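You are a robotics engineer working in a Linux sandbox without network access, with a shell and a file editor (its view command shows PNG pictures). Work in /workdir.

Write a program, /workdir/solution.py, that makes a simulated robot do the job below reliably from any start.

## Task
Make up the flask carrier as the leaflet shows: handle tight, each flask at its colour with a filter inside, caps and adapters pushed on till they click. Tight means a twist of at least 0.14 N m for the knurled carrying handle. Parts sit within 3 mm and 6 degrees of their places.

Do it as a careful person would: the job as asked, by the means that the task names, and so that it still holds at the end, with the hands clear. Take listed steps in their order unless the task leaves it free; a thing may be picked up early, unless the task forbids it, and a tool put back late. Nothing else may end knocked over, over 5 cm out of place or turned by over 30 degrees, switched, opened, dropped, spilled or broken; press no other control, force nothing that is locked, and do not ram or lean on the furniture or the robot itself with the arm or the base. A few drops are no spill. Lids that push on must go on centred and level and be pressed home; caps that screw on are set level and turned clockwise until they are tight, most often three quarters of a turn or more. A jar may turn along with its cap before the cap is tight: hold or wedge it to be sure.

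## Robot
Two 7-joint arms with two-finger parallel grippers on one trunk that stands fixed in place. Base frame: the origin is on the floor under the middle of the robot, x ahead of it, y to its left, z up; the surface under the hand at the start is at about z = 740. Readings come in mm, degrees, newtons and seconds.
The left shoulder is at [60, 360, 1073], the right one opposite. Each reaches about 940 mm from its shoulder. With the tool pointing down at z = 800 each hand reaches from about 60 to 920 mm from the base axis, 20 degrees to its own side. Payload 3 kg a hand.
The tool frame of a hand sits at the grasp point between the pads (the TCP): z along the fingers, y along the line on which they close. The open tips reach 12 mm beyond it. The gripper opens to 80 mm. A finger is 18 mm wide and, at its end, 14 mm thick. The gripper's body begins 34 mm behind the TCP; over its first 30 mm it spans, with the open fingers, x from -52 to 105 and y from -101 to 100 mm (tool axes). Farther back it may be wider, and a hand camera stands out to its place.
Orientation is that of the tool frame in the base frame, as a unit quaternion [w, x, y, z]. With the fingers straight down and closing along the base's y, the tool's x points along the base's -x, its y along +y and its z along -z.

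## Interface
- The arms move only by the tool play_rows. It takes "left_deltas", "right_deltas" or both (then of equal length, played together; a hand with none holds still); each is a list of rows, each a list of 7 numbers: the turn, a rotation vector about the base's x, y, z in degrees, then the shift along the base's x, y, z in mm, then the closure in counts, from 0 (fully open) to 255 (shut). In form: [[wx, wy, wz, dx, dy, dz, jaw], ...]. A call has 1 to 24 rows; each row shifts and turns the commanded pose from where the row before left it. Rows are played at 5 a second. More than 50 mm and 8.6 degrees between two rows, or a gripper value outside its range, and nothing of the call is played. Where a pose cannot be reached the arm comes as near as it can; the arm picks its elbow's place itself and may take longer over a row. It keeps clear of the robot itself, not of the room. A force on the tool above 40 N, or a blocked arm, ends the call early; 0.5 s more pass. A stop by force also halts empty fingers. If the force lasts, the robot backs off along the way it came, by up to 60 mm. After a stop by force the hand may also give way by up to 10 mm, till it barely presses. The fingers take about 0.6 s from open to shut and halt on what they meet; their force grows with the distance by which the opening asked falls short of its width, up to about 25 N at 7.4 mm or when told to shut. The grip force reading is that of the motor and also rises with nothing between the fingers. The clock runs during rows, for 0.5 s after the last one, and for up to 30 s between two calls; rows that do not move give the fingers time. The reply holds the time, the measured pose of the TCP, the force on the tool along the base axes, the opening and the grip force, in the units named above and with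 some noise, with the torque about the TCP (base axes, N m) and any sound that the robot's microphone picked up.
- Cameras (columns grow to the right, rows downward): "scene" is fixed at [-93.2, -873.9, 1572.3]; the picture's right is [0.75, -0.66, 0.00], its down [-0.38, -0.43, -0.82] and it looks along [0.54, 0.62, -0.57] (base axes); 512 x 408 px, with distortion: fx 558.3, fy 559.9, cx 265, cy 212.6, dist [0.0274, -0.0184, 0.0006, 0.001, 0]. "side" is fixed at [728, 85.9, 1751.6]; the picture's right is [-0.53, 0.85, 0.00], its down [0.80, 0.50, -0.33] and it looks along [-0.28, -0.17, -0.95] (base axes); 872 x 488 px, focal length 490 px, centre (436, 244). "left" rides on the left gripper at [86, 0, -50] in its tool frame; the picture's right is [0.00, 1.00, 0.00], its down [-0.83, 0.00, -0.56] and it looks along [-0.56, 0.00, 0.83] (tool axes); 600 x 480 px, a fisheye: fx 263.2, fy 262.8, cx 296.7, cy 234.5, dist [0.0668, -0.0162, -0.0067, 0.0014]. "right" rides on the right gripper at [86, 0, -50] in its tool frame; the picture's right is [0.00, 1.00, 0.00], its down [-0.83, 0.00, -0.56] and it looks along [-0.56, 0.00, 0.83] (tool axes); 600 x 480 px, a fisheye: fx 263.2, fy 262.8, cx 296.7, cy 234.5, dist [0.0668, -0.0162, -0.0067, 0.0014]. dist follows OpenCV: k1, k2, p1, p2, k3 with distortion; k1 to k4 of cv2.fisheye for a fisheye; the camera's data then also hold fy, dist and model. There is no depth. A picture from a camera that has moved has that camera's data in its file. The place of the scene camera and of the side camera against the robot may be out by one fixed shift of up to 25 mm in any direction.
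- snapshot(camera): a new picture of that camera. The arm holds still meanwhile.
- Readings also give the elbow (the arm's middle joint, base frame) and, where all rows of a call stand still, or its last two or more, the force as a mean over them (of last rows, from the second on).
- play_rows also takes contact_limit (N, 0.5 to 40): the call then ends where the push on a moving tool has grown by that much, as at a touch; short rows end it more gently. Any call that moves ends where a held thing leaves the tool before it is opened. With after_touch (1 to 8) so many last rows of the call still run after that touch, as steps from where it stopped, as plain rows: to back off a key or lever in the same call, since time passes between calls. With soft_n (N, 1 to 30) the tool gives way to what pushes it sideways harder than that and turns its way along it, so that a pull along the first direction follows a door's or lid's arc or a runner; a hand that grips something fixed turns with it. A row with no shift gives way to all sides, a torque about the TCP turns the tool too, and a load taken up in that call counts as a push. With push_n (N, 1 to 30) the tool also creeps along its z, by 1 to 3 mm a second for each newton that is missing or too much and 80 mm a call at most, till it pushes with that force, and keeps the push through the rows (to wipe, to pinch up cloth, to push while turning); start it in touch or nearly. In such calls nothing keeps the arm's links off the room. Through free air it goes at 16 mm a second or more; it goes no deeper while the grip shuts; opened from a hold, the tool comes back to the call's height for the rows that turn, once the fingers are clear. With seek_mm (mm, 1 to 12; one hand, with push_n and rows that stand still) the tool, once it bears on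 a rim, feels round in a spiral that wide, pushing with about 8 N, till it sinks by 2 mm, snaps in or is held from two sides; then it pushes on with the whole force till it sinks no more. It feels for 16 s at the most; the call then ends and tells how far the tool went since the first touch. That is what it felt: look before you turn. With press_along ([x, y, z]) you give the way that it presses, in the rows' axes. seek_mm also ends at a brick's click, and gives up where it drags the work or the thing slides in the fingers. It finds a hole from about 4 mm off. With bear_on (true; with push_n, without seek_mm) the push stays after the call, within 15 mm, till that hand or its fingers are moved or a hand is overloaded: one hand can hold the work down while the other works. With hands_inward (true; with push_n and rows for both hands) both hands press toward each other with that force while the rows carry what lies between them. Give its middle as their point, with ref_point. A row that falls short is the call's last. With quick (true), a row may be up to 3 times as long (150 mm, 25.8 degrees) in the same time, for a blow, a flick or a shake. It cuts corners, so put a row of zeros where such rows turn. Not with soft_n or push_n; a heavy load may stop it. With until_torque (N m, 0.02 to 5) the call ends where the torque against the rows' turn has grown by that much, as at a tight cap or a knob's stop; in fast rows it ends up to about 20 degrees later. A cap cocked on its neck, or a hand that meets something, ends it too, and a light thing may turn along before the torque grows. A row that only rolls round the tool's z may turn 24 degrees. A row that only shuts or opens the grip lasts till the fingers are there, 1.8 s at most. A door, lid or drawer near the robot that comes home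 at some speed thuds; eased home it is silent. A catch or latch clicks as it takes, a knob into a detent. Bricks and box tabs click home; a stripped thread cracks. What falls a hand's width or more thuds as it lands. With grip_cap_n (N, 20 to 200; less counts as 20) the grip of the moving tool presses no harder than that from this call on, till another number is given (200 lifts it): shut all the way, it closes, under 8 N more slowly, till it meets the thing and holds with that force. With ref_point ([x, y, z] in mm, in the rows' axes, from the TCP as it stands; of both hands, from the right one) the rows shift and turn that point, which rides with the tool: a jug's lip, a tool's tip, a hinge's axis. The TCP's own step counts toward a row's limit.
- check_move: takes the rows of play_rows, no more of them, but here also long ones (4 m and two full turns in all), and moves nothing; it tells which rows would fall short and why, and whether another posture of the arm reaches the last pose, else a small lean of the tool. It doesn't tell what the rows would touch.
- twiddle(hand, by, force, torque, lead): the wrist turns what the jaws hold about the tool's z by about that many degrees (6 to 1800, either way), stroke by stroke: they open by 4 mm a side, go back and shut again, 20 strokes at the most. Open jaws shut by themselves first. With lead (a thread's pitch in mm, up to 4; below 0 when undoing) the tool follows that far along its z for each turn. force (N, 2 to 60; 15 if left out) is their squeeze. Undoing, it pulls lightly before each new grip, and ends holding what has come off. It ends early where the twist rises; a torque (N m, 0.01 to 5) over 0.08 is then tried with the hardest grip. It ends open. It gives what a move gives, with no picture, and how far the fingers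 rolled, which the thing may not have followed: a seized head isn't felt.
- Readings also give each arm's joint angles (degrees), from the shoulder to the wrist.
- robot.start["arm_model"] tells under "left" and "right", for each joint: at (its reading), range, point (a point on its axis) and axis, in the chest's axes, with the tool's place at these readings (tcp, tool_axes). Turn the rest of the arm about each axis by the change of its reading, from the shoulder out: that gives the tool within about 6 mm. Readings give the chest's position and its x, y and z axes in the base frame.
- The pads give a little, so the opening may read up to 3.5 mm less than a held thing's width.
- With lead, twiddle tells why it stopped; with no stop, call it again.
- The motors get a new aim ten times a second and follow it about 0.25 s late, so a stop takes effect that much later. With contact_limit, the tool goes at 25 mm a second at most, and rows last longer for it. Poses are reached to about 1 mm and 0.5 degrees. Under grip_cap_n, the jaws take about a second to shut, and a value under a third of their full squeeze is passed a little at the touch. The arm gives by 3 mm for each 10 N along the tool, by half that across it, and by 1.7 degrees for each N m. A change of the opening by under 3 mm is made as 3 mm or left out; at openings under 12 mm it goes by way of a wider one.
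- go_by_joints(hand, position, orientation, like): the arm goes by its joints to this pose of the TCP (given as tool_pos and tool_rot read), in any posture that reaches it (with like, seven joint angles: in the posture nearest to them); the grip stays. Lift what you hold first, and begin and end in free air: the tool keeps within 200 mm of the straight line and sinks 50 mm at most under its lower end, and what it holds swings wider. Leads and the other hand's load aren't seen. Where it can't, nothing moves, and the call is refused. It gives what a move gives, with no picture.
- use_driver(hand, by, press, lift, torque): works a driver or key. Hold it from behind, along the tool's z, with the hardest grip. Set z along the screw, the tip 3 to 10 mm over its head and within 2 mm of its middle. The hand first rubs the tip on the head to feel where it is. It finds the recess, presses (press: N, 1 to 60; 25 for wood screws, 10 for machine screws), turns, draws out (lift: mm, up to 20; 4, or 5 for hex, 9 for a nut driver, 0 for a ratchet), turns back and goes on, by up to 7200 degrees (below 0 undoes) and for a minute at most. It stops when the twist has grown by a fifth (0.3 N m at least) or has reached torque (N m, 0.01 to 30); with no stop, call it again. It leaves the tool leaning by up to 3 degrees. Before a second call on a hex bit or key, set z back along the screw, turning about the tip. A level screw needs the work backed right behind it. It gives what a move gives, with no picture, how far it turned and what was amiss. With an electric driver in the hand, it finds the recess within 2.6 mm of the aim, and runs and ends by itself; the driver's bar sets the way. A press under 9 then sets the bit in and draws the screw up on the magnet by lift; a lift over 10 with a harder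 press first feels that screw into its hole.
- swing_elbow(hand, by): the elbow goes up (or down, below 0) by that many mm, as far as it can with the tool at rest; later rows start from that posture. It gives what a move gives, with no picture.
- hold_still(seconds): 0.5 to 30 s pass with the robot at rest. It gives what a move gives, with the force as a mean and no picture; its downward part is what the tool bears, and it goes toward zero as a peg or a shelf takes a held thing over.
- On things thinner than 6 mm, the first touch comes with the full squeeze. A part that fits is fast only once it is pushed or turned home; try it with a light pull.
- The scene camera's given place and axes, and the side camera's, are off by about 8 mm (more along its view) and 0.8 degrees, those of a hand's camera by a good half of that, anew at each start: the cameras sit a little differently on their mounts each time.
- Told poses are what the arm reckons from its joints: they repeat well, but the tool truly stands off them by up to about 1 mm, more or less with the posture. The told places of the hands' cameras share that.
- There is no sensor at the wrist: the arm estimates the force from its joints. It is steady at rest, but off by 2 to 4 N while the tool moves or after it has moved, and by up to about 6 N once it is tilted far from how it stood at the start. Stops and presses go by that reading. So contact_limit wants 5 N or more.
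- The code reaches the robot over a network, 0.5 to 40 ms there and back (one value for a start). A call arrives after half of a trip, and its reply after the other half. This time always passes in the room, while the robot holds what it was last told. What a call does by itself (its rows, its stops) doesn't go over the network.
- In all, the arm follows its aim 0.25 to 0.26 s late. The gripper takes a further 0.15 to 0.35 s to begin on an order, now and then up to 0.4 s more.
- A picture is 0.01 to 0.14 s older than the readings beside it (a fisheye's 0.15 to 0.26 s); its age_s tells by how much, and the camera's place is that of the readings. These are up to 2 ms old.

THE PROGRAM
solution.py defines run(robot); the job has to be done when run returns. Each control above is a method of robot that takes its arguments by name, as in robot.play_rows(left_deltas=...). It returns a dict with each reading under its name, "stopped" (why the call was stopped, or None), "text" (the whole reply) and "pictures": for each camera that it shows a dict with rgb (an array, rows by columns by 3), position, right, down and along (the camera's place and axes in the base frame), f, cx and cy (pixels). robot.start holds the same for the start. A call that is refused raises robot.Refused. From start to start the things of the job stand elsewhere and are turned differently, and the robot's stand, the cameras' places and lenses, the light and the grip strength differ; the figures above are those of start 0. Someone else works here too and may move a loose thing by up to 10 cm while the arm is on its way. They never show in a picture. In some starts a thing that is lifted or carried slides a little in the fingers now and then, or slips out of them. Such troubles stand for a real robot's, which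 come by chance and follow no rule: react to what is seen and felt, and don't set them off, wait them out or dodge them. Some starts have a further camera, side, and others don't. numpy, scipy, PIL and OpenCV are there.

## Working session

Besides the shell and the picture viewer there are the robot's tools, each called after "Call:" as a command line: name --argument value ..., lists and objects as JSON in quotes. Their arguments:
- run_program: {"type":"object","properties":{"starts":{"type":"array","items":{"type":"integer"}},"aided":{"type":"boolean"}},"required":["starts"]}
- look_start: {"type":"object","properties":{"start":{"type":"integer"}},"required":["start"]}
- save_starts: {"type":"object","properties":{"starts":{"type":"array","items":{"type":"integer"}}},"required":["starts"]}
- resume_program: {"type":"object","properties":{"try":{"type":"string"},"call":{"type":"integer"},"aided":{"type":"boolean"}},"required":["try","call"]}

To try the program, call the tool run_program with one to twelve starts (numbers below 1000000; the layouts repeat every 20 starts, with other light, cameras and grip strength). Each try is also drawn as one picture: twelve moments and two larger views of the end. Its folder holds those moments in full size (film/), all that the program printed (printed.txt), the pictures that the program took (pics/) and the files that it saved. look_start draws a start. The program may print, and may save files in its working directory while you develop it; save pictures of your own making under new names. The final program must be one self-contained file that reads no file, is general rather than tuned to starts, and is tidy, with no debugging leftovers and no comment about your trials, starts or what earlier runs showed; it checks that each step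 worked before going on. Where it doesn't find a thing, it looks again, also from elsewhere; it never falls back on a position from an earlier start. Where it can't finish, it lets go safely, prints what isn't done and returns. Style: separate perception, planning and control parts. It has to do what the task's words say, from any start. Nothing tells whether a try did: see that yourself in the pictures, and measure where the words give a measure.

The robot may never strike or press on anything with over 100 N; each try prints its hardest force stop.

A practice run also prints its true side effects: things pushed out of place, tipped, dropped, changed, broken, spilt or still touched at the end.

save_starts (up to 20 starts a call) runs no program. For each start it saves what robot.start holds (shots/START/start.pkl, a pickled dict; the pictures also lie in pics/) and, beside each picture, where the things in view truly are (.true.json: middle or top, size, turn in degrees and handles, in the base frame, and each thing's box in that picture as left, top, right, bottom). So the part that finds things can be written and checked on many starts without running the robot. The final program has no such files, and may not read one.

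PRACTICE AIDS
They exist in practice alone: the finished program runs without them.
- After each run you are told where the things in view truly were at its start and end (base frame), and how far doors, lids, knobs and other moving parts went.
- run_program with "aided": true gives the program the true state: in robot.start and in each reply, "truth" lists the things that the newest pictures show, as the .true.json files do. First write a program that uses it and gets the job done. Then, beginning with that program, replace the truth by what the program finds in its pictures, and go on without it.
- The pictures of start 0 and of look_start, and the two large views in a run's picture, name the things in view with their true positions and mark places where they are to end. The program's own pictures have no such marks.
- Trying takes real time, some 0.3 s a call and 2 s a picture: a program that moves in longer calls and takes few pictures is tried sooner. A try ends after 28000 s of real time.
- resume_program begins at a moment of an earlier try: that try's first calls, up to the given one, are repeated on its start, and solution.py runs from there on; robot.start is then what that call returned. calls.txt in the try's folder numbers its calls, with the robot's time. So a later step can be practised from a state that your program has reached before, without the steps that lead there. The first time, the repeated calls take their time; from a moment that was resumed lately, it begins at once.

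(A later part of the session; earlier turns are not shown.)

```bash
cd /workdir && wc -l src/*.py && cat src/f_control.py
```

```text
   106 src/a_geometry.py
   360 src/b_models.py
   366 src/c_perception.py
   251 src/d_scene.py
   480 src/e_planning.py
   239 src/f_control.py
   456 src/g_job.py
   162 src/z_debug.py
  2420 total
# ======================================================================================
# Control
# ======================================================================================

STILL = np.zeros(6)  # a row that does not move
GIVE = 0.3  # mm by which the arm gives along the tool for each newton
TIGHT = 0.14  # N m
PROBES = np.diff(np.vstack([0 * X] + [radius * spokes(Z, radius, 1.6) for radius in (1.5, 3.0, 4.5)]), axis=0)


class Setback(Exception):
    """A move or a step did not end as planned."""


class NoWay(Setback):
    """There is no clear way along which an arm gets to a pose."""


class Link:
    """The robot, with its newest readings."""

    def __init__(self, robot):
        self.robot, self.readings = robot, robot.start

    def call(self, control, **arguments):
        try:
            self.readings = getattr(self.robot, control)(**arguments)
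        except self.robot.Refused as refusal:
            raise Setback(f"the robot refused {control}: {refusal}") from refusal
        return self.readings["stopped"]


def rows_along(start, poses, stride):
    """Rows of turn and shift that lead from one pose through others, gently at both ends."""
    path = np.array([start, *poses])
    places, turns = path[:, :3, 3], Rotation.from_matrix(path[:, :3, :3])
    efforts = np.maximum(np.linalg.norm(np.diff(places, axis=0), axis=1) / stride,
                         np.degrees((turns[1:] * turns[:-1].inv()).magnitude()) / 7.5)
    marks = np.cumsum([0, *(efforts + 1e-6)])
    paces = np.ones(int(np.ceil(marks[-1] + 1.2)) if marks[-1] > 0.2 else 1)
    paces[[0, -1]] = 0.4
    stations = np.minimum(np.cumsum([0, *paces]) / paces.sum() * marks[-1], marks[-1])
    places = np.column_stack([np.interp(stations, marks, column) for column in places.T])
    turns = Slerp(marks, turns)(stations)
    return list(np.hstack([(turns[1:] * turns[:-1].inv()).as_rotvec(degrees=True), np.diff(places, axis=0)]))


class Arm:
    """One arm with its hand and its camera. While it holds a part, held is that part's pose in the tool frame."""

    def __init__(self, link, side):
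        start = link.readings
        self.link, self.side = link, side
        self.reach = Reach(side, start["arm_model"][side], np.array(start["chest position"]))
        self.camera = Camera(start["pictures"][side])
        self.jaw, self.easy_posture = 0, self.reading("joint angles").tolist()
        self.part = self.grip = self.held = None

    def reading(self, name):
        return np.array(self.link.readings[f"{self.side}_{name}"], float)

    @property
    def pose(self):
        return pose(self.reading("tool_pos"), Rotation.from_quat(np.roll(self.reading("tool_rot"), -1)).as_matrix())

    @property
    def opening(self):
        return float(self.reading("gripper_width"))

    def look(self):
        picture = self.link.robot.snapshot(camera=self.side)["pictures"][self.side]
        return View(self.camera, picture, self.pose, self.opening)

    def play(self, steps, **options):
        """Plays rows of turn and shift, and keeps track of the part in the hand. Gives why they were stopped, or None."""
        for first in range(0, len(steps), 24):
            rows = [[*map(float, step), self.jaw] for step in steps[first:first + 24]]
            stopped = self.link.call("play_rows", **{self.side + "_deltas": rows}, **options)
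            if self.part:
                self.part.pose = self.pose @ self.held
                if stopped:
                    self.link.call("hold_still", seconds=0.8)
                if self.opening < 0.5 * self.grip.width:
                    self.part = None
                    raise Setback("the part slipped out of the hand")
            if stopped:
                return stopped
        return None

    def can_follow(self, legs):
        """Whether the robot reckons that the arm, as it stands now, gets along these legs."""
        path = [self.pose] + [T for leg in legs for T in leg[::-1 - len(leg) // 20][::-1]]
        rows = [[*map(float, (*rotation_vector(B[:3, :3] @ A[:3, :3].T), *(B - A)[:3, 3])), self.jaw]
                for A, B in zip(path, path[1:])]
        return f"{self.side} hand would fall short" not in self.link.robot.check_move(**{self.side + "_deltas": rows})

    def unwind(self, end):
        """Rises to the height of a pose in free air, and goes there by its joints, into an easy posture."""
        self.play(rows_along(self.pose, [shifted(self.pose, (end[2, 3] - self.pose[2, 3]) * Z)], 35.0) + [STILL])
        self.link.call("go_by_joints", hand=self.side, position=end[:3, 3].tolist(), like=self.easy_posture,
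                       orientation=np.roll(Rotation.from_matrix(end[:3, :3]).as_quat(), 1).tolist())
        self.play([STILL])

    def follow(self, legs, stride=45.0):
        """Goes along legs, each a list of poses, and makes sure that the last pose is reached."""
        stride, start, end, steps = min(stride, 35.0) if self.part else stride, self.pose, legs[-1][-1], []
        for leg in legs:
            if not close(start, leg[-1], 0.2, 0.1):
                steps += rows_along(start, leg, stride)
                start = leg[-1]
        stopped = self.play(steps + [STILL])
        if not stopped and not close(self.pose, end, 3, 1.5):
            stopped = self.play(rows_along(self.pose, [end], 15.0) + [STILL])
        if stopped or not close(self.pose, end, 3, 1.5):
            raise Setback(f"the {self.side} arm did not get there: {stopped or 'it fell short'}")

    def move(self, end, stride=25.0):
        self.follow([[end]], stride)

    def settle(self, end):
        """Goes to a pose close by, as exactly as the arm can."""
        for _ in range(3):
            if not close(self.pose, end, 0.45, 0.25):
                self.move(end, 15.0)

    def creep(self, end):
        """Goes slowly to a pose, or till the hand touches something. Gives by how much it falls short."""
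        way = unit(end[:3, 3] - self.pose[:3, 3])
        self.play(rows_along(self.pose, [end], 8.0) + [STILL], contact_limit=8.0)
        return (end[:3, 3] - self.pose[:3, 3]) @ way

    def set_jaws(self, opening):
        """Asks for an opening; the fingers follow during the next rows."""
        self.jaw = int(round(255 * (1 - min(opening, 80.0) / 80)))

    def shut(self):
        self.set_jaws(0.0)
        if self.play([STILL] * 3):
            self.play([STILL] * 3)

    def ease_grip(self):
        """Lets a soft part that has gone oval between the pads spring back."""
        if self.part.kind.soft and self.opening < 0.8 * self.grip.width:
            self.set_jaws(0.9 * self.grip.width)
            self.play([STILL] * 3)

    def let_go(self, opening):
        self.part = None
        self.set_jaws(opening)
        self.play([STILL] * 3)

    def take(self, part, grasp):
        """From the standoff, goes round a part and shuts the fingers on it."""
        standoff = backed(grasp.tool, STANDOFF)
        self.set_jaws(grasp.opening)
        self.move(standoff)
        self.move(backed(grasp.tool, 28.0))
        self.settle(backed(grasp.tool, 28.0))
        short = self.creep(grasp.tool)
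        end = backed(grasp.tool, short) if short > 1.2 else grasp.tool
        if short < 2.5:
            self.move(end)
            self.shut()
            if (-9.0 if part.kind.soft else -5.0) < self.opening - grasp.grip.width < 3.5:
                self.part, self.grip, self.held = part, grasp.grip, inverse(end) @ part.pose
                return
        found = f"the fingers shut to {self.opening:.0f} mm" if short < 2.5 else f"the hand touched {short:.0f} mm early"
        self.let_go(grasp.opening)
        self.move(standoff)
        raise Setback(found)

    def slide(self, tool, steps):
        """From the standoff, sets the shut fingertips on a part and slides it by some level steps. Gives how far it went."""
        self.move(backed(tool, STANDOFF))
        self.move(backed(tool, 14.0))
        self.creep(tool)
        on_top, start = self.creep(shifted(self.pose, -9 * Z)) > 1, self.pose
        for first in range(0, len(steps), 3):
            rows = [STILL] * 2 + [np.array([0, 0, 0, *step / 2]) for step in steps[first:first + 3] for _ in range(2)]
            on_top = on_top and not self.play(rows, push_n=8.0, press_along=[0, 0, -1], contact_limit=18.0)
            on_top = on_top and self.pose[2, 3] > tool[2, 3] - 11
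        way = (self.pose - start)[:3, 3] * (1, 1, 0)
        self.move(shifted(self.pose, 8 * Z), 8.0)
        self.move(backed(self.pose, STANDOFF))
        return way

    def feel(self, *shifts):
        """Goes by some small shifts. Gives the upward force on the tool there."""
        self.play([np.array([0, 0, 0, *shift]) for shift in shifts] + [STILL, STILL])
        return self.reading("mean force")[2]

    def lower(self, depth, entry, lowest, force):
        """Feeds the held part step by step toward its seat, which lies so deep below.

        It ends where the part is as low as asked or bears with the force asked. Where the part fails to enter, it is
        lifted and tried at spots ever farther round. Gives the height over the seat, whether the part clicked
        there, and the load, which is then taken off again.
        """
        seat, clicked, probes = self.pose[2, 3] - depth, False, list(PROBES)
        unloaded, load = self.feel(-1.5 * Z), 0.0
        for _ in range(60 + len(probes)):
            height = self.pose[2, 3] - seat
            entering = height > entry - 4
            bears = load > min(force, 8.0 if entering else 14.0 if clicked else force)
            if height < lowest + 0.4 or (bears and not (entering and probes)):
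                break
            if bears:
                lift = GIVE * load + 2
                load = self.feel(lift * Z, 0 * Z, probes.pop(0), 0 * Z, -lift / 2 * Z, -lift / 2 * Z) - unloaded
            else:
                step = 1.2 if load > 7 or height < max(lowest, 0) + 4 else 2.0 if entering or load > 4 else 3.5
                load = self.feel(-min(step, height - lowest) * Z) - unloaded
            clicked |= "snap" in self.link.readings.get("heard", "") and self.pose[2, 3] - seat < 8
        if load > 3:
            self.feel(GIVE * (load - 2) * Z)
        return height, clicked, load

    def twist_felt(self, count, enough=np.inf):
        """The torque about the vertical during some small clockwise turns, which end early once it is high enough."""
        readings = []
        while len(readings) < 3 or (len(readings) < count and np.mean(readings[-3:]) < enough):
            self.play([np.array([0, 0, -1.2, 0, 0, 0]), STILL])
            readings.append(self.reading("torque")[2])
        return np.mean(readings[-4:])

    def screw_down(self):
        """Turns the held handle clockwise till it bears well over the twist that counts as tight. True if it does."""
        opening, self.part = self.grip.width + 12, None
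        for _ in range(4):
            if self.link.call("twiddle", hand=self.side, by=900, force=20, torque=0.2, lead=1.5):
                idle = self.twist_felt(5)
                self.shut()
                borne = self.twist_felt(8, idle + 2 * TIGHT) - idle
                self.let_go(opening)
                if borne > 1.5 * TIGHT:
                    return True
        return False
```

```bash
cd /workdir && cat src/g_job.py; ls src; cat src/h_*.py
```

```text
# ======================================================================================
# The job
# ======================================================================================

STEPS = ([(HANDLE_KIND, None)] + [(FLASK_KINDS[colour], colour) for colour in COLOURS]
         + [(kind, colour) for kind in (FILTER_KIND, CAP_KIND, ADAPTER_KIND) for colour in COLOURS])
ATTEMPTS, ADJUSTMENTS = 16, 3  # for each step
OVERVIEW = pose((520, 0, 1010), DOWN)
PARKED = {side: pose((400, 520 * sign, 1080), DOWN) for side, sign in SIDES.items()}


def step_name(kind, colour):
    return f"{kind.name} at {colour}" if colour else kind.name


class Job:
    def __init__(self, robot):
        self.link = Link(robot)
        self.arms = {side: Arm(self.link, side) for side in SIDES}
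        self.scene = Scene()
        self.planner = Planner(self.scene, self.arms)
        self.last_seen = {}  # by kind: where a part of it was when it went missing
        self.fastened, self.done = set(), set()  # the steps whose part is home, and those checked by eye too
        self.doubts = 0  # how often something has gone amiss with the part in the hand
        self.carrier_checked = False  # whether the carrier has been sought anew since that part was taken
        self.vain_searches = 0  # of the whole bench, in this step

    # ---- getting about

    def go(self, arm, end, opening=None):
        """Takes a hand along a clear way to a pose, and gives it an opening on the way."""
        def way():
            return next(filter(arm.can_follow, self.planner.routes(arm.side, end, opening)), None)
        if not (legs := way()):
            arm.unwind(shifted(PARKED[arm.side], 50 * Z))
            if not (legs := way()):
                self.planner.shunned.append(end)
                raise NoWay(f"no clear way for the {arm.side} hand")
        if opening:
            if len(legs) > 1 and opening > arm.opening + 5:
                arm.follow(legs[:2])
                legs = legs[2:]
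            arm.set_jaws(opening)
        arm.follow(legs)

    def park(self, arm):
        if not close(arm.pose, PARKED[arm.side], 10, 10):
            self.go(arm, PARKED[arm.side])

    def travel(self, arm, end, opening=None):
        """Takes a hand to a pose, with the other arm out of the way."""
        self.park(self.arms[other(arm.side)])
        self.go(arm, end, opening)

    def look_at(self, arm, target, distance, angles, lowest=0.0):
        """Views of a point from those of some directions, each a yaw and a slant, that the arm can take up."""
        self.park(self.arms[other(arm.side)])
        views = []
        for yaw, slant in angles:
            tool = self.planner.viewpoint(arm.side, target, distance, yaw, slant, lowest)
            if tool is not None:
                with contextlib.suppress(NoWay):
                    self.go(arm, tool, None if arm.part else 80.0)
                    views.append(arm.look())
        return views

    def arm_near(self, point):
        return self.arms["left" if point[1] > 0 else "right"]

    # ---- finding things

    def survey(self):
        """Finds the carrier, how each camera sits on its hand, and the things on either side of the carrier."""
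        scene, start = self.scene, self.link.readings
        first = {side: View(arm.camera, start["pictures"][side], arm.pose, arm.opening) for side, arm in self.arms.items()}
        for side, sign in (("right", -1), ("left", 1)):
            arm = self.arms[side]
            self.travel(arm, OVERVIEW)
            overview = arm.look()
            find_pads(arm.camera, [overview, first[side]])
            balance_colours(overview)
            self.locate_carrier(arm, [overview])
            centre = scene.carrier.pose[:3, 3]
            scene.leaflet = scene.leaflet or scene.find_fixture(
                LEAFLET, [R @ turn(Y, -60) for R in yaws(5, -25, 26)],
                centre[:2] + np.array([[170, -160], [430, 160]]), [overview], 0.25)
            views = self.look_at(arm, scene.carrier.middle, 290, [(-70 * sign, 30)], 950)
            aside = np.array([centre[0] + 10, 0.8 * centre[1] + 270 * sign, TABLE_Z])
            views += self.look_at(arm, aside, 320, [(0, 25), (0, 0), (-80 * sign, 30)], 950)
            scene.move_carrier(calibrate(arm.camera, [overview] + views, scene.carrier.pose))
            self.take_stock(arm, views[-3:] + [overview], aside)
        for kind in dict(STEPS):
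            self.search(kind, thorough=False)

    def take_stock(self, arm, views, spot):
        """Finds the tray with its parts, or else the mat with its own, round a spot, and looks along its borders."""
        scene, middles = self.scene, round_about(spot, 130)
        tray = None if scene.tray else scene.find_fixture(TRAY, yaws(2.5, -20, 21), middles, views, 0.33)
        if tray:
            scene.tray, kinds = tray, (HANDLE_KIND, ADAPTER_KIND, FILTER_KIND)
        else:
            scene.mat = scene.mat or scene.find_fixture(MAT, yaws(2.5, -20, 21), middles, views, 0.12)
            kinds = (*FLASK_KINDS.values(), CAP_KIND)
        home = (tray or scene.mat).pose if tray or scene.mat else pose(spot)
        for corner in ((110, 85, 0), (110, -85, 0), (-110, -85, 0), (-110, 85, 0)):
            views = views + self.look_at(arm, apply(home, np.array(corner)), 265, [(0, 10)], 930)
        for kind in kinds:
            scene.discover(kind, views, round_about(home[:3, 3], 210), self.unused(kind))

    def locate_carrier(self, arm, views):
        """Finds the carrier in these views, or else in new ones from above the middle of the bench."""
        spots = grid((480, -150, TABLE_Z), (680, 150, TABLE_Z), 150.0)
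        for spot in [None, *spots]:
            views = views if spot is None else self.look_at(arm, spot, 340, [(0, 15)], 1000)
            if views and self.scene.find_carrier(views, np.array([[380, -230], [780, 230]]), yaws(4)):
                return
        raise Setback("the carrier was not found")

    def unused(self, kind):
        """How many parts of a kind should be lying loose."""
        open_steps = [step for step in STEPS if step[0] is kind and step not in self.scene.seated]
        return len(open_steps) - sum(bool(arm.part) and arm.part.kind is kind for arm in self.arms.values())

    def search(self, kind, thorough):
        """Looks for the missing parts of a kind: where one was last seen, then at other spots of the bench."""
        scene = self.scene
        home = (scene.mat if kind is CAP_KIND or kind in FLASK_KINDS.values() else scene.tray) or scene.carrier
        start = self.last_seen.get(kind, home.middle)
        spots = [start + offset for offset in ((0, 0, 0), (130, 0, 0), (-130, 0, 0))]
        if thorough:
            spots += sorted(grid((370, -440, 0), (770, 360, 0), 200.0), key=lambda spot: np.linalg.norm((spot - start)[:2]))
        for spot in spots:
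            if len(scene.loose_of(kind)) >= self.unused(kind):
                return
            spot = np.array([*np.clip(spot[:2], *BENCH), TABLE_Z])
            arm = self.arm_near(spot)
            views = self.look_at(arm, spot, 270, [(0, 5), (-70 * SIDES[arm.side], 30), (40 * SIDES[arm.side], 30)], 930)
            if len(views) > 1:
                scene.discover(kind, views, round_about(spot, 140), self.unused(kind), 0.7 ** self.vain_searches)

    def lose(self, thing):
        """Notes that a part is no longer where it was."""
        self.last_seen[thing.kind] = thing.middle
        if thing in self.scene.loose:
            self.scene.loose.remove(thing)

    # ---- handling parts

    def choose(self, kind, seatable):
        """The loose part of a kind that is easiest to bring on, with the grasp for it."""
        self.search(kind, thorough=not self.scene.loose_of(kind))
        things = self.scene.loose_of(kind)
        options = [(thing, grasp) for thing in things if (grasp := self.planner.plan(thing, seatable))]
        if options:
            return min(options, key=lambda option: option[1].cost)
        for thing in things:
            self.lose(thing)
        self.vain_searches += not things
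        raise Setback("no way to take it was found" if things else "it was not found")

    def approach(self, kind, colour):
        """Chooses a loose part, and looks at it from close by. Gives it, with the grasp at whose standoff the hand is."""
        seatable = self.planner.seatable(kind, colour)
        thing, grasp = self.choose(kind, seatable)
        arm, views = self.arms[grasp.side], []
        if thing.tilt > 10:
            facing = heading(-grasp.tool[:3, 0])
            views = self.look_at(arm, thing.middle, 170, [(facing - 70 * np.sign(facing), 30)])
        for _ in range(3):
            self.travel(arm, backed(grasp.tool, STANDOFF), grasp.opening)
            views = views[:1] + [arm.look()]
            if not self.scene.confirm(thing, views):
                self.lose(thing)
                raise Setback("it is no longer where it was seen")
            grasp = self.planner.plan(thing, seatable, [arm.side], arm.pose)
            if grasp is None:
                raise Setback("it lies otherwise than it seemed to")
            if close(backed(grasp.tool, STANDOFF), arm.pose, 12, 8):
                break
        else:
            self.travel(arm, backed(grasp.tool, STANDOFF), grasp.opening)
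        return thing, grasp

    def pick(self, thing, grasp):
        """Takes a loose part and lifts it."""
        arm, self.doubts, self.carrier_checked = self.arms[grasp.side], 0, False
        self.lose(thing)
        try:
            arm.take(thing, grasp)
            out = shifted(arm.pose, 24 * (thing.pose[:3, 2] if thing.in_hole else Z))
            thing.in_hole = False
            arm.follow([[out, shifted(out, 30 * Z)]], 14.0)
        except Setback:
            self.planner.shunned.append(grasp.tool)
            raise

    def slide_out(self, thing, grasp):
        """Slides a loose part to where it can be gripped, and finds it there."""
        steps = self.planner.sliding(grasp.side, thing, grasp.tool)
        steps = self.planner.loosening(grasp.side, thing, grasp.tool) if steps is None else steps
        self.planner.shunned.append(grasp.tool)
        way = self.arms[grasp.side].slide(grasp.tool, steps)
        thing.pose = shifted(thing.pose, way)
        self.lose(thing)

    def check_hold(self, arm, *views):
        """Corrects how the part sits in a hand by that hand's view, and maybe the other's. Gives by how much."""
        before = arm.part.skin
        self.scene.confirm_held(arm.part, arm.grip, *views)
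        arm.held = inverse(arm.pose) @ arm.part.pose
        return np.linalg.norm(arm.part.skin - before, axis=1).max()

    def seating(self, arm, colour, present=None):
        """The tool pose at which the held part is in its place, or None if it is held in the wrong way for that."""
        kind = arm.part.kind
        found = arm.grip in kind.seating_grips and self.planner.seating(arm.side, kind, colour, arm.held, arm.grip.width, present)
        return found[1] if found else None

    def line_up(self, arm, colour, shown):
        """Brings the held part just over its place, looking at both on the way. Gives how deep below the seat lies.

        If the part has just been shown to both cameras, one view alone does not overrule them by much.
        """
        scene, part = self.scene, arm.part
        support, tool = scene.support(part.kind, colour), self.seating(arm, colour)
        if tool is None:
            raise Setback("it has shifted in the hand")
        self.travel(arm, shifted(tool, (part.kind.entry + 45) * Z))
        for rise in (part.kind.entry + 12, part.kind.entry + 6):
            view, held = arm.look(), arm.held
            unsure = self.check_hold(arm, view) > 4
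            if unsure and shown:
                unsure, arm.held, part.pose = False, held, arm.pose @ held
            if not scene.confirm_carrier(view, [part]) and not self.carrier_checked:
                self.carrier_checked = True
                arm.move(shifted(arm.pose, 60 * Z))
                self.locate_carrier(arm, self.look_at(arm, scene.carrier.middle, 340, [(0, 15)], 1000))
                raise Setback("the carrier had to be sought anew")
            if support is not scene.carrier:
                scene.confirm_support(support, view, part)
            tool = self.seating(arm, colour, arm.pose)
            if tool is None or unsure:
                arm.move(shifted(arm.pose, 40 * Z))
                raise Setback("it has shifted in the hand")
            arm.move(shifted(tool, rise * Z))
            arm.ease_grip()
        arm.settle(shifted(tool, rise * Z))
        return arm.pose[2, 3] - tool[2, 3]

    def push_home(self, arm, colour, depth, extra_force=0.0):
        """Lowers the held part onto its seat and fastens it there. Gives at what height over the seat it has failed, or 0."""
        kind = arm.part.kind
        lowest, force, slack = {"rests": (kind.spare, 5.0, 2.5), "clicks": (-5.0, 20.0 + extra_force, 6.0),
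                                "screws": (2.0, 3.5, 7.5)}[kind.fastening]
        height, clicked, load = arm.lower(depth, kind.entry, lowest, force)
        if not clicked and (height > max(lowest, 0) + slack or (height < -4 and load < 4)):
            return height
        if clicked or kind.fastening == "rests" or (kind.fastening == "screws" and arm.screw_down()):
            self.fastened.add((kind, colour))
        return 0.0

    def leave(self, arm, part, colour, height=0.0):
        """Lets go of a part at some height over its seat, and checks that it is there, sits rightly and is fast."""
        scene, step = self.scene, (part.kind, colour)
        arm.let_go(arm.grip.width + 9)
        expected = part.pose = shifted(scene.goal(*step), height * Z)
        scene.seated[step] = part
        arm.move(backed(arm.pose, STANDOFF))
        views = [arm.look()]
        seen = scene.confirm_seated(part, views)
        if not seen or scene.flaw(part, colour):
            facing = heading(-arm.pose[:3, 0])
            views += self.look_at(arm, part.middle, 150, [(facing - side * np.sign(facing), 35) for side in (55, 110)])
            part.pose = expected
            seen = scene.confirm_seated(part, views)
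        if not seen and (part.kind.fastening == "rests" or step not in self.fastened):
            self.fastened.discard(step)
            del scene.seated[step]
            raise Setback("it is not in its place")
        flaw = scene.flaw(part, colour) if step in self.fastened else "it is not fast yet"
        if flaw:
            raise Setback(flaw)
        self.done.add(step)

    def seat(self, arm, colour):
        """Puts the held part in its place. After a mishap, both cameras first look at how it is held.

        A push fit that sticks part way in is left there, to be taken anew: lifting it would pull out the flask.
        """
        shown = self.doubts and self.show(arm, dict.fromkeys(arm.part.kind.passing_grips, 0.0))
        if shown:
            helper = self.arms[other(arm.side)]
            helper.move(backed(helper.pose, 50))
        part, depth = arm.part, self.line_up(arm, colour, shown)
        hover = arm.pose
        height = self.push_home(arm, colour, depth)
        if height and not (part.kind.fastening == "clicks" and 0 < height < part.kind.entry - 5):
            arm.move(shifted(arm.pose, (hover[2, 3] + 10 - arm.pose[2, 3]) * Z), 10.0)
            raise Setback(f"it stuck {height:.0f} mm above its seat" if height > 0 else "it met nothing")
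        self.leave(arm, part, colour, height)

    def adjust(self, kind, colour):
        """Takes a seated part anew, sets it straight and, unless it is fast, pushes or turns it home."""
        part, seatable = self.scene.seated[kind, colour], self.planner.seatable(kind, colour)
        grasps = [grasp for side in SIDES if (grasp := next(self.planner.grasps(side, part, seatable[side]), None))]
        if not grasps:
            raise Setback("no way to take it again was found")
        grasp = min(grasps, key=lambda option: option.cost)
        arm = self.arms[grasp.side]
        self.travel(arm, backed(grasp.tool, STANDOFF), grasp.opening)
        self.scene.confirm_seated(part, [arm.look()])
        grasp = next(self.planner.grasps(arm.side, part, {grasp.grip: 0.0}, arm.pose), grasp)
        arm.take(part, grasp)
        height = 0.0
        try:
            tool = self.seating(arm, colour, arm.pose)
            if tool is not None:
                depth = arm.pose[2, 3] - tool[2, 3]
                arm.settle(shifted(tool, depth * Z))
                if kind.fastening == "rests" or (kind, colour) not in self.fastened:
                    height = max(0.0, self.push_home(arm, colour, depth, extra_force=8.0))
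        finally:
            self.leave(arm, part, colour, height)

    def show(self, giver, grips):
        """Holds the part out to the other hand, which comes close as if to take it in one of some grips (with costs).

        Both hands look at it. Gives the other hand's grasp, or None if there is no way to meet.
        """
        part, taker = giver.part, self.arms[other(giver.side)]
        meeting = self.planner.handing(giver.side, part, giver.held, giver.grip, grips)
        if meeting is None:
            return None
        giving, grasp = meeting
        on_part = inverse(giving @ giver.held) @ grasp.tool
        self.travel(giver, giving)
        self.go(taker, backed(grasp.tool, STANDOFF + 50), grasp.opening)
        for back in (STANDOFF + 30, STANDOFF):
            taker.move(backed(part.pose @ on_part, back))
            self.check_hold(giver, giver.look(), taker.look())
        grasp.tool = part.pose @ on_part
        return grasp

    def hand_over(self, giver, grips):
        """Passes the held part to the other hand in one of some grips (with costs). False if there is no way to."""
        grasp, taker = self.show(giver, grips), self.arms[other(giver.side)]
        if grasp is None:
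            return False
        try:
            taker.take(giver.part, grasp)
        except Setback:
            taker.move(backed(taker.pose, 50))
            raise
        giver.let_go(giver.grip.width + 30)
        giver.move(backed(giver.pose, STANDOFF))
        self.check_hold(taker, taker.look(), giver.look())
        giver.move(backed(giver.pose, 50))
        return True

    def set_down(self, arm, seatable=None, anyhow=False):
        """Lays the held part down in the open; if seatable is given, so that it can go on. False if there is no way to."""
        tool = self.planner.setting_down(arm.side, arm.part, arm.held, arm.grip, seatable, anyhow)
        if tool is None:
            return False
        self.travel(arm, shifted(tool, 30 * Z))
        arm.creep(tool)
        part = arm.part
        arm.let_go(arm.grip.width + 18)
        part.pose = toppled(part.shape, part.pose, self.scene.surface)
        self.scene.loose.append(part)
        arm.move(backed(arm.pose, STANDOFF))
        return True

    def put_aside(self, arm):
        """Frees the hands of the held part, in the gentlest way that there is."""
        if self.set_down(arm):
            return
        if self.hand_over(arm, dict.fromkeys(arm.part.kind.passing_grips, 0.0)):
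            arm = self.arms[other(arm.side)]
        if not (self.set_down(arm) or self.set_down(arm, anyhow=True)):
            raise Setback("no way to lay it down was found")

    def bring_on(self, arm, colour):
        """Seats the held part if its grip allows that, and else prepares a better grip."""
        kind = arm.part.kind
        if self.doubts:
            arm.shut()
        if self.doubts > 2:
            self.put_aside(arm)
        elif self.seating(arm, colour) is not None:
            self.seat(arm, colour)
        else:
            self.check_hold(arm, arm.look())
            seatable = self.planner.seatable(kind, colour)
            if not (self.hand_over(arm, seatable[other(arm.side)]) or self.set_down(arm, seatable)
                    or self.hand_over(arm, dict.fromkeys(kind.passing_grips, 0.0))):
                self.put_aside(arm)

    def attempt(self, kind, colour):
        """Takes a step a stage further."""
        if (kind, colour) in self.scene.seated:
            self.adjust(kind, colour)
            return
        arm = next((arm for arm in self.arms.values() if arm.part), None)
        if arm is None:
            thing, grasp = self.approach(kind, colour)
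            if grasp.grip in kind.presses:
                self.slide_out(thing, grasp)
                return
            self.pick(thing, grasp)
            arm = self.arms[grasp.side]
        part = arm.part
        try:
            self.bring_on(arm, colour)
        except Setback:
            self.doubts += 1
            if not any(arm.part for arm in self.arms.values()) and part not in self.scene.things():
                self.lose(part)
            raise

    def do_step(self, kind, colour):
        """Works on a step till it is done. A part that stays in doubt in its place is left for the report."""
        step, adjustments, self.vain_searches = (kind, colour), 0, 0
        self.planner.shunned.clear()
        for _ in range(ATTEMPTS):
            adjustments += step in self.scene.seated
            if step in self.done or adjustments > ADJUSTMENTS or self.vain_searches > 1:
                break
            try:
                self.attempt(kind, colour)
            except Setback as setback:
                print(f"{step_name(kind, colour)}: {setback}")
        if step not in self.scene.seated:
            raise Setback(f"the {step_name(kind, colour)} could not be put in place")

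    def finish(self):
        """Lays down what is still held and takes both hands clear."""
        for action, arm in itertools.product((self.put_aside, self.park), self.arms.values()):
            try:
                if arm.part or action == self.park:
                    action(arm)
            except Setback as setback:
                print(f"While taking the {arm.side} hand clear: {setback}")


def run(robot):
    job = Job(robot)
    try:
        job.survey()
        for step in STEPS:
            job.do_step(*step)
    except Setback as setback:
        print(f"Stopping: {setback}")
    job.finish()
    left = [step_name(*step) for step in STEPS if step not in job.done]
    print("Not done: " + ", ".join(left) if left else "The carrier is made up.")
a_geometry.py
b_models.py
c_perception.py
d_scene.py
e_planning.py
f_control.py
g_job.py
z_debug.pycat: 'src/h_*.py': No such file or directory
```

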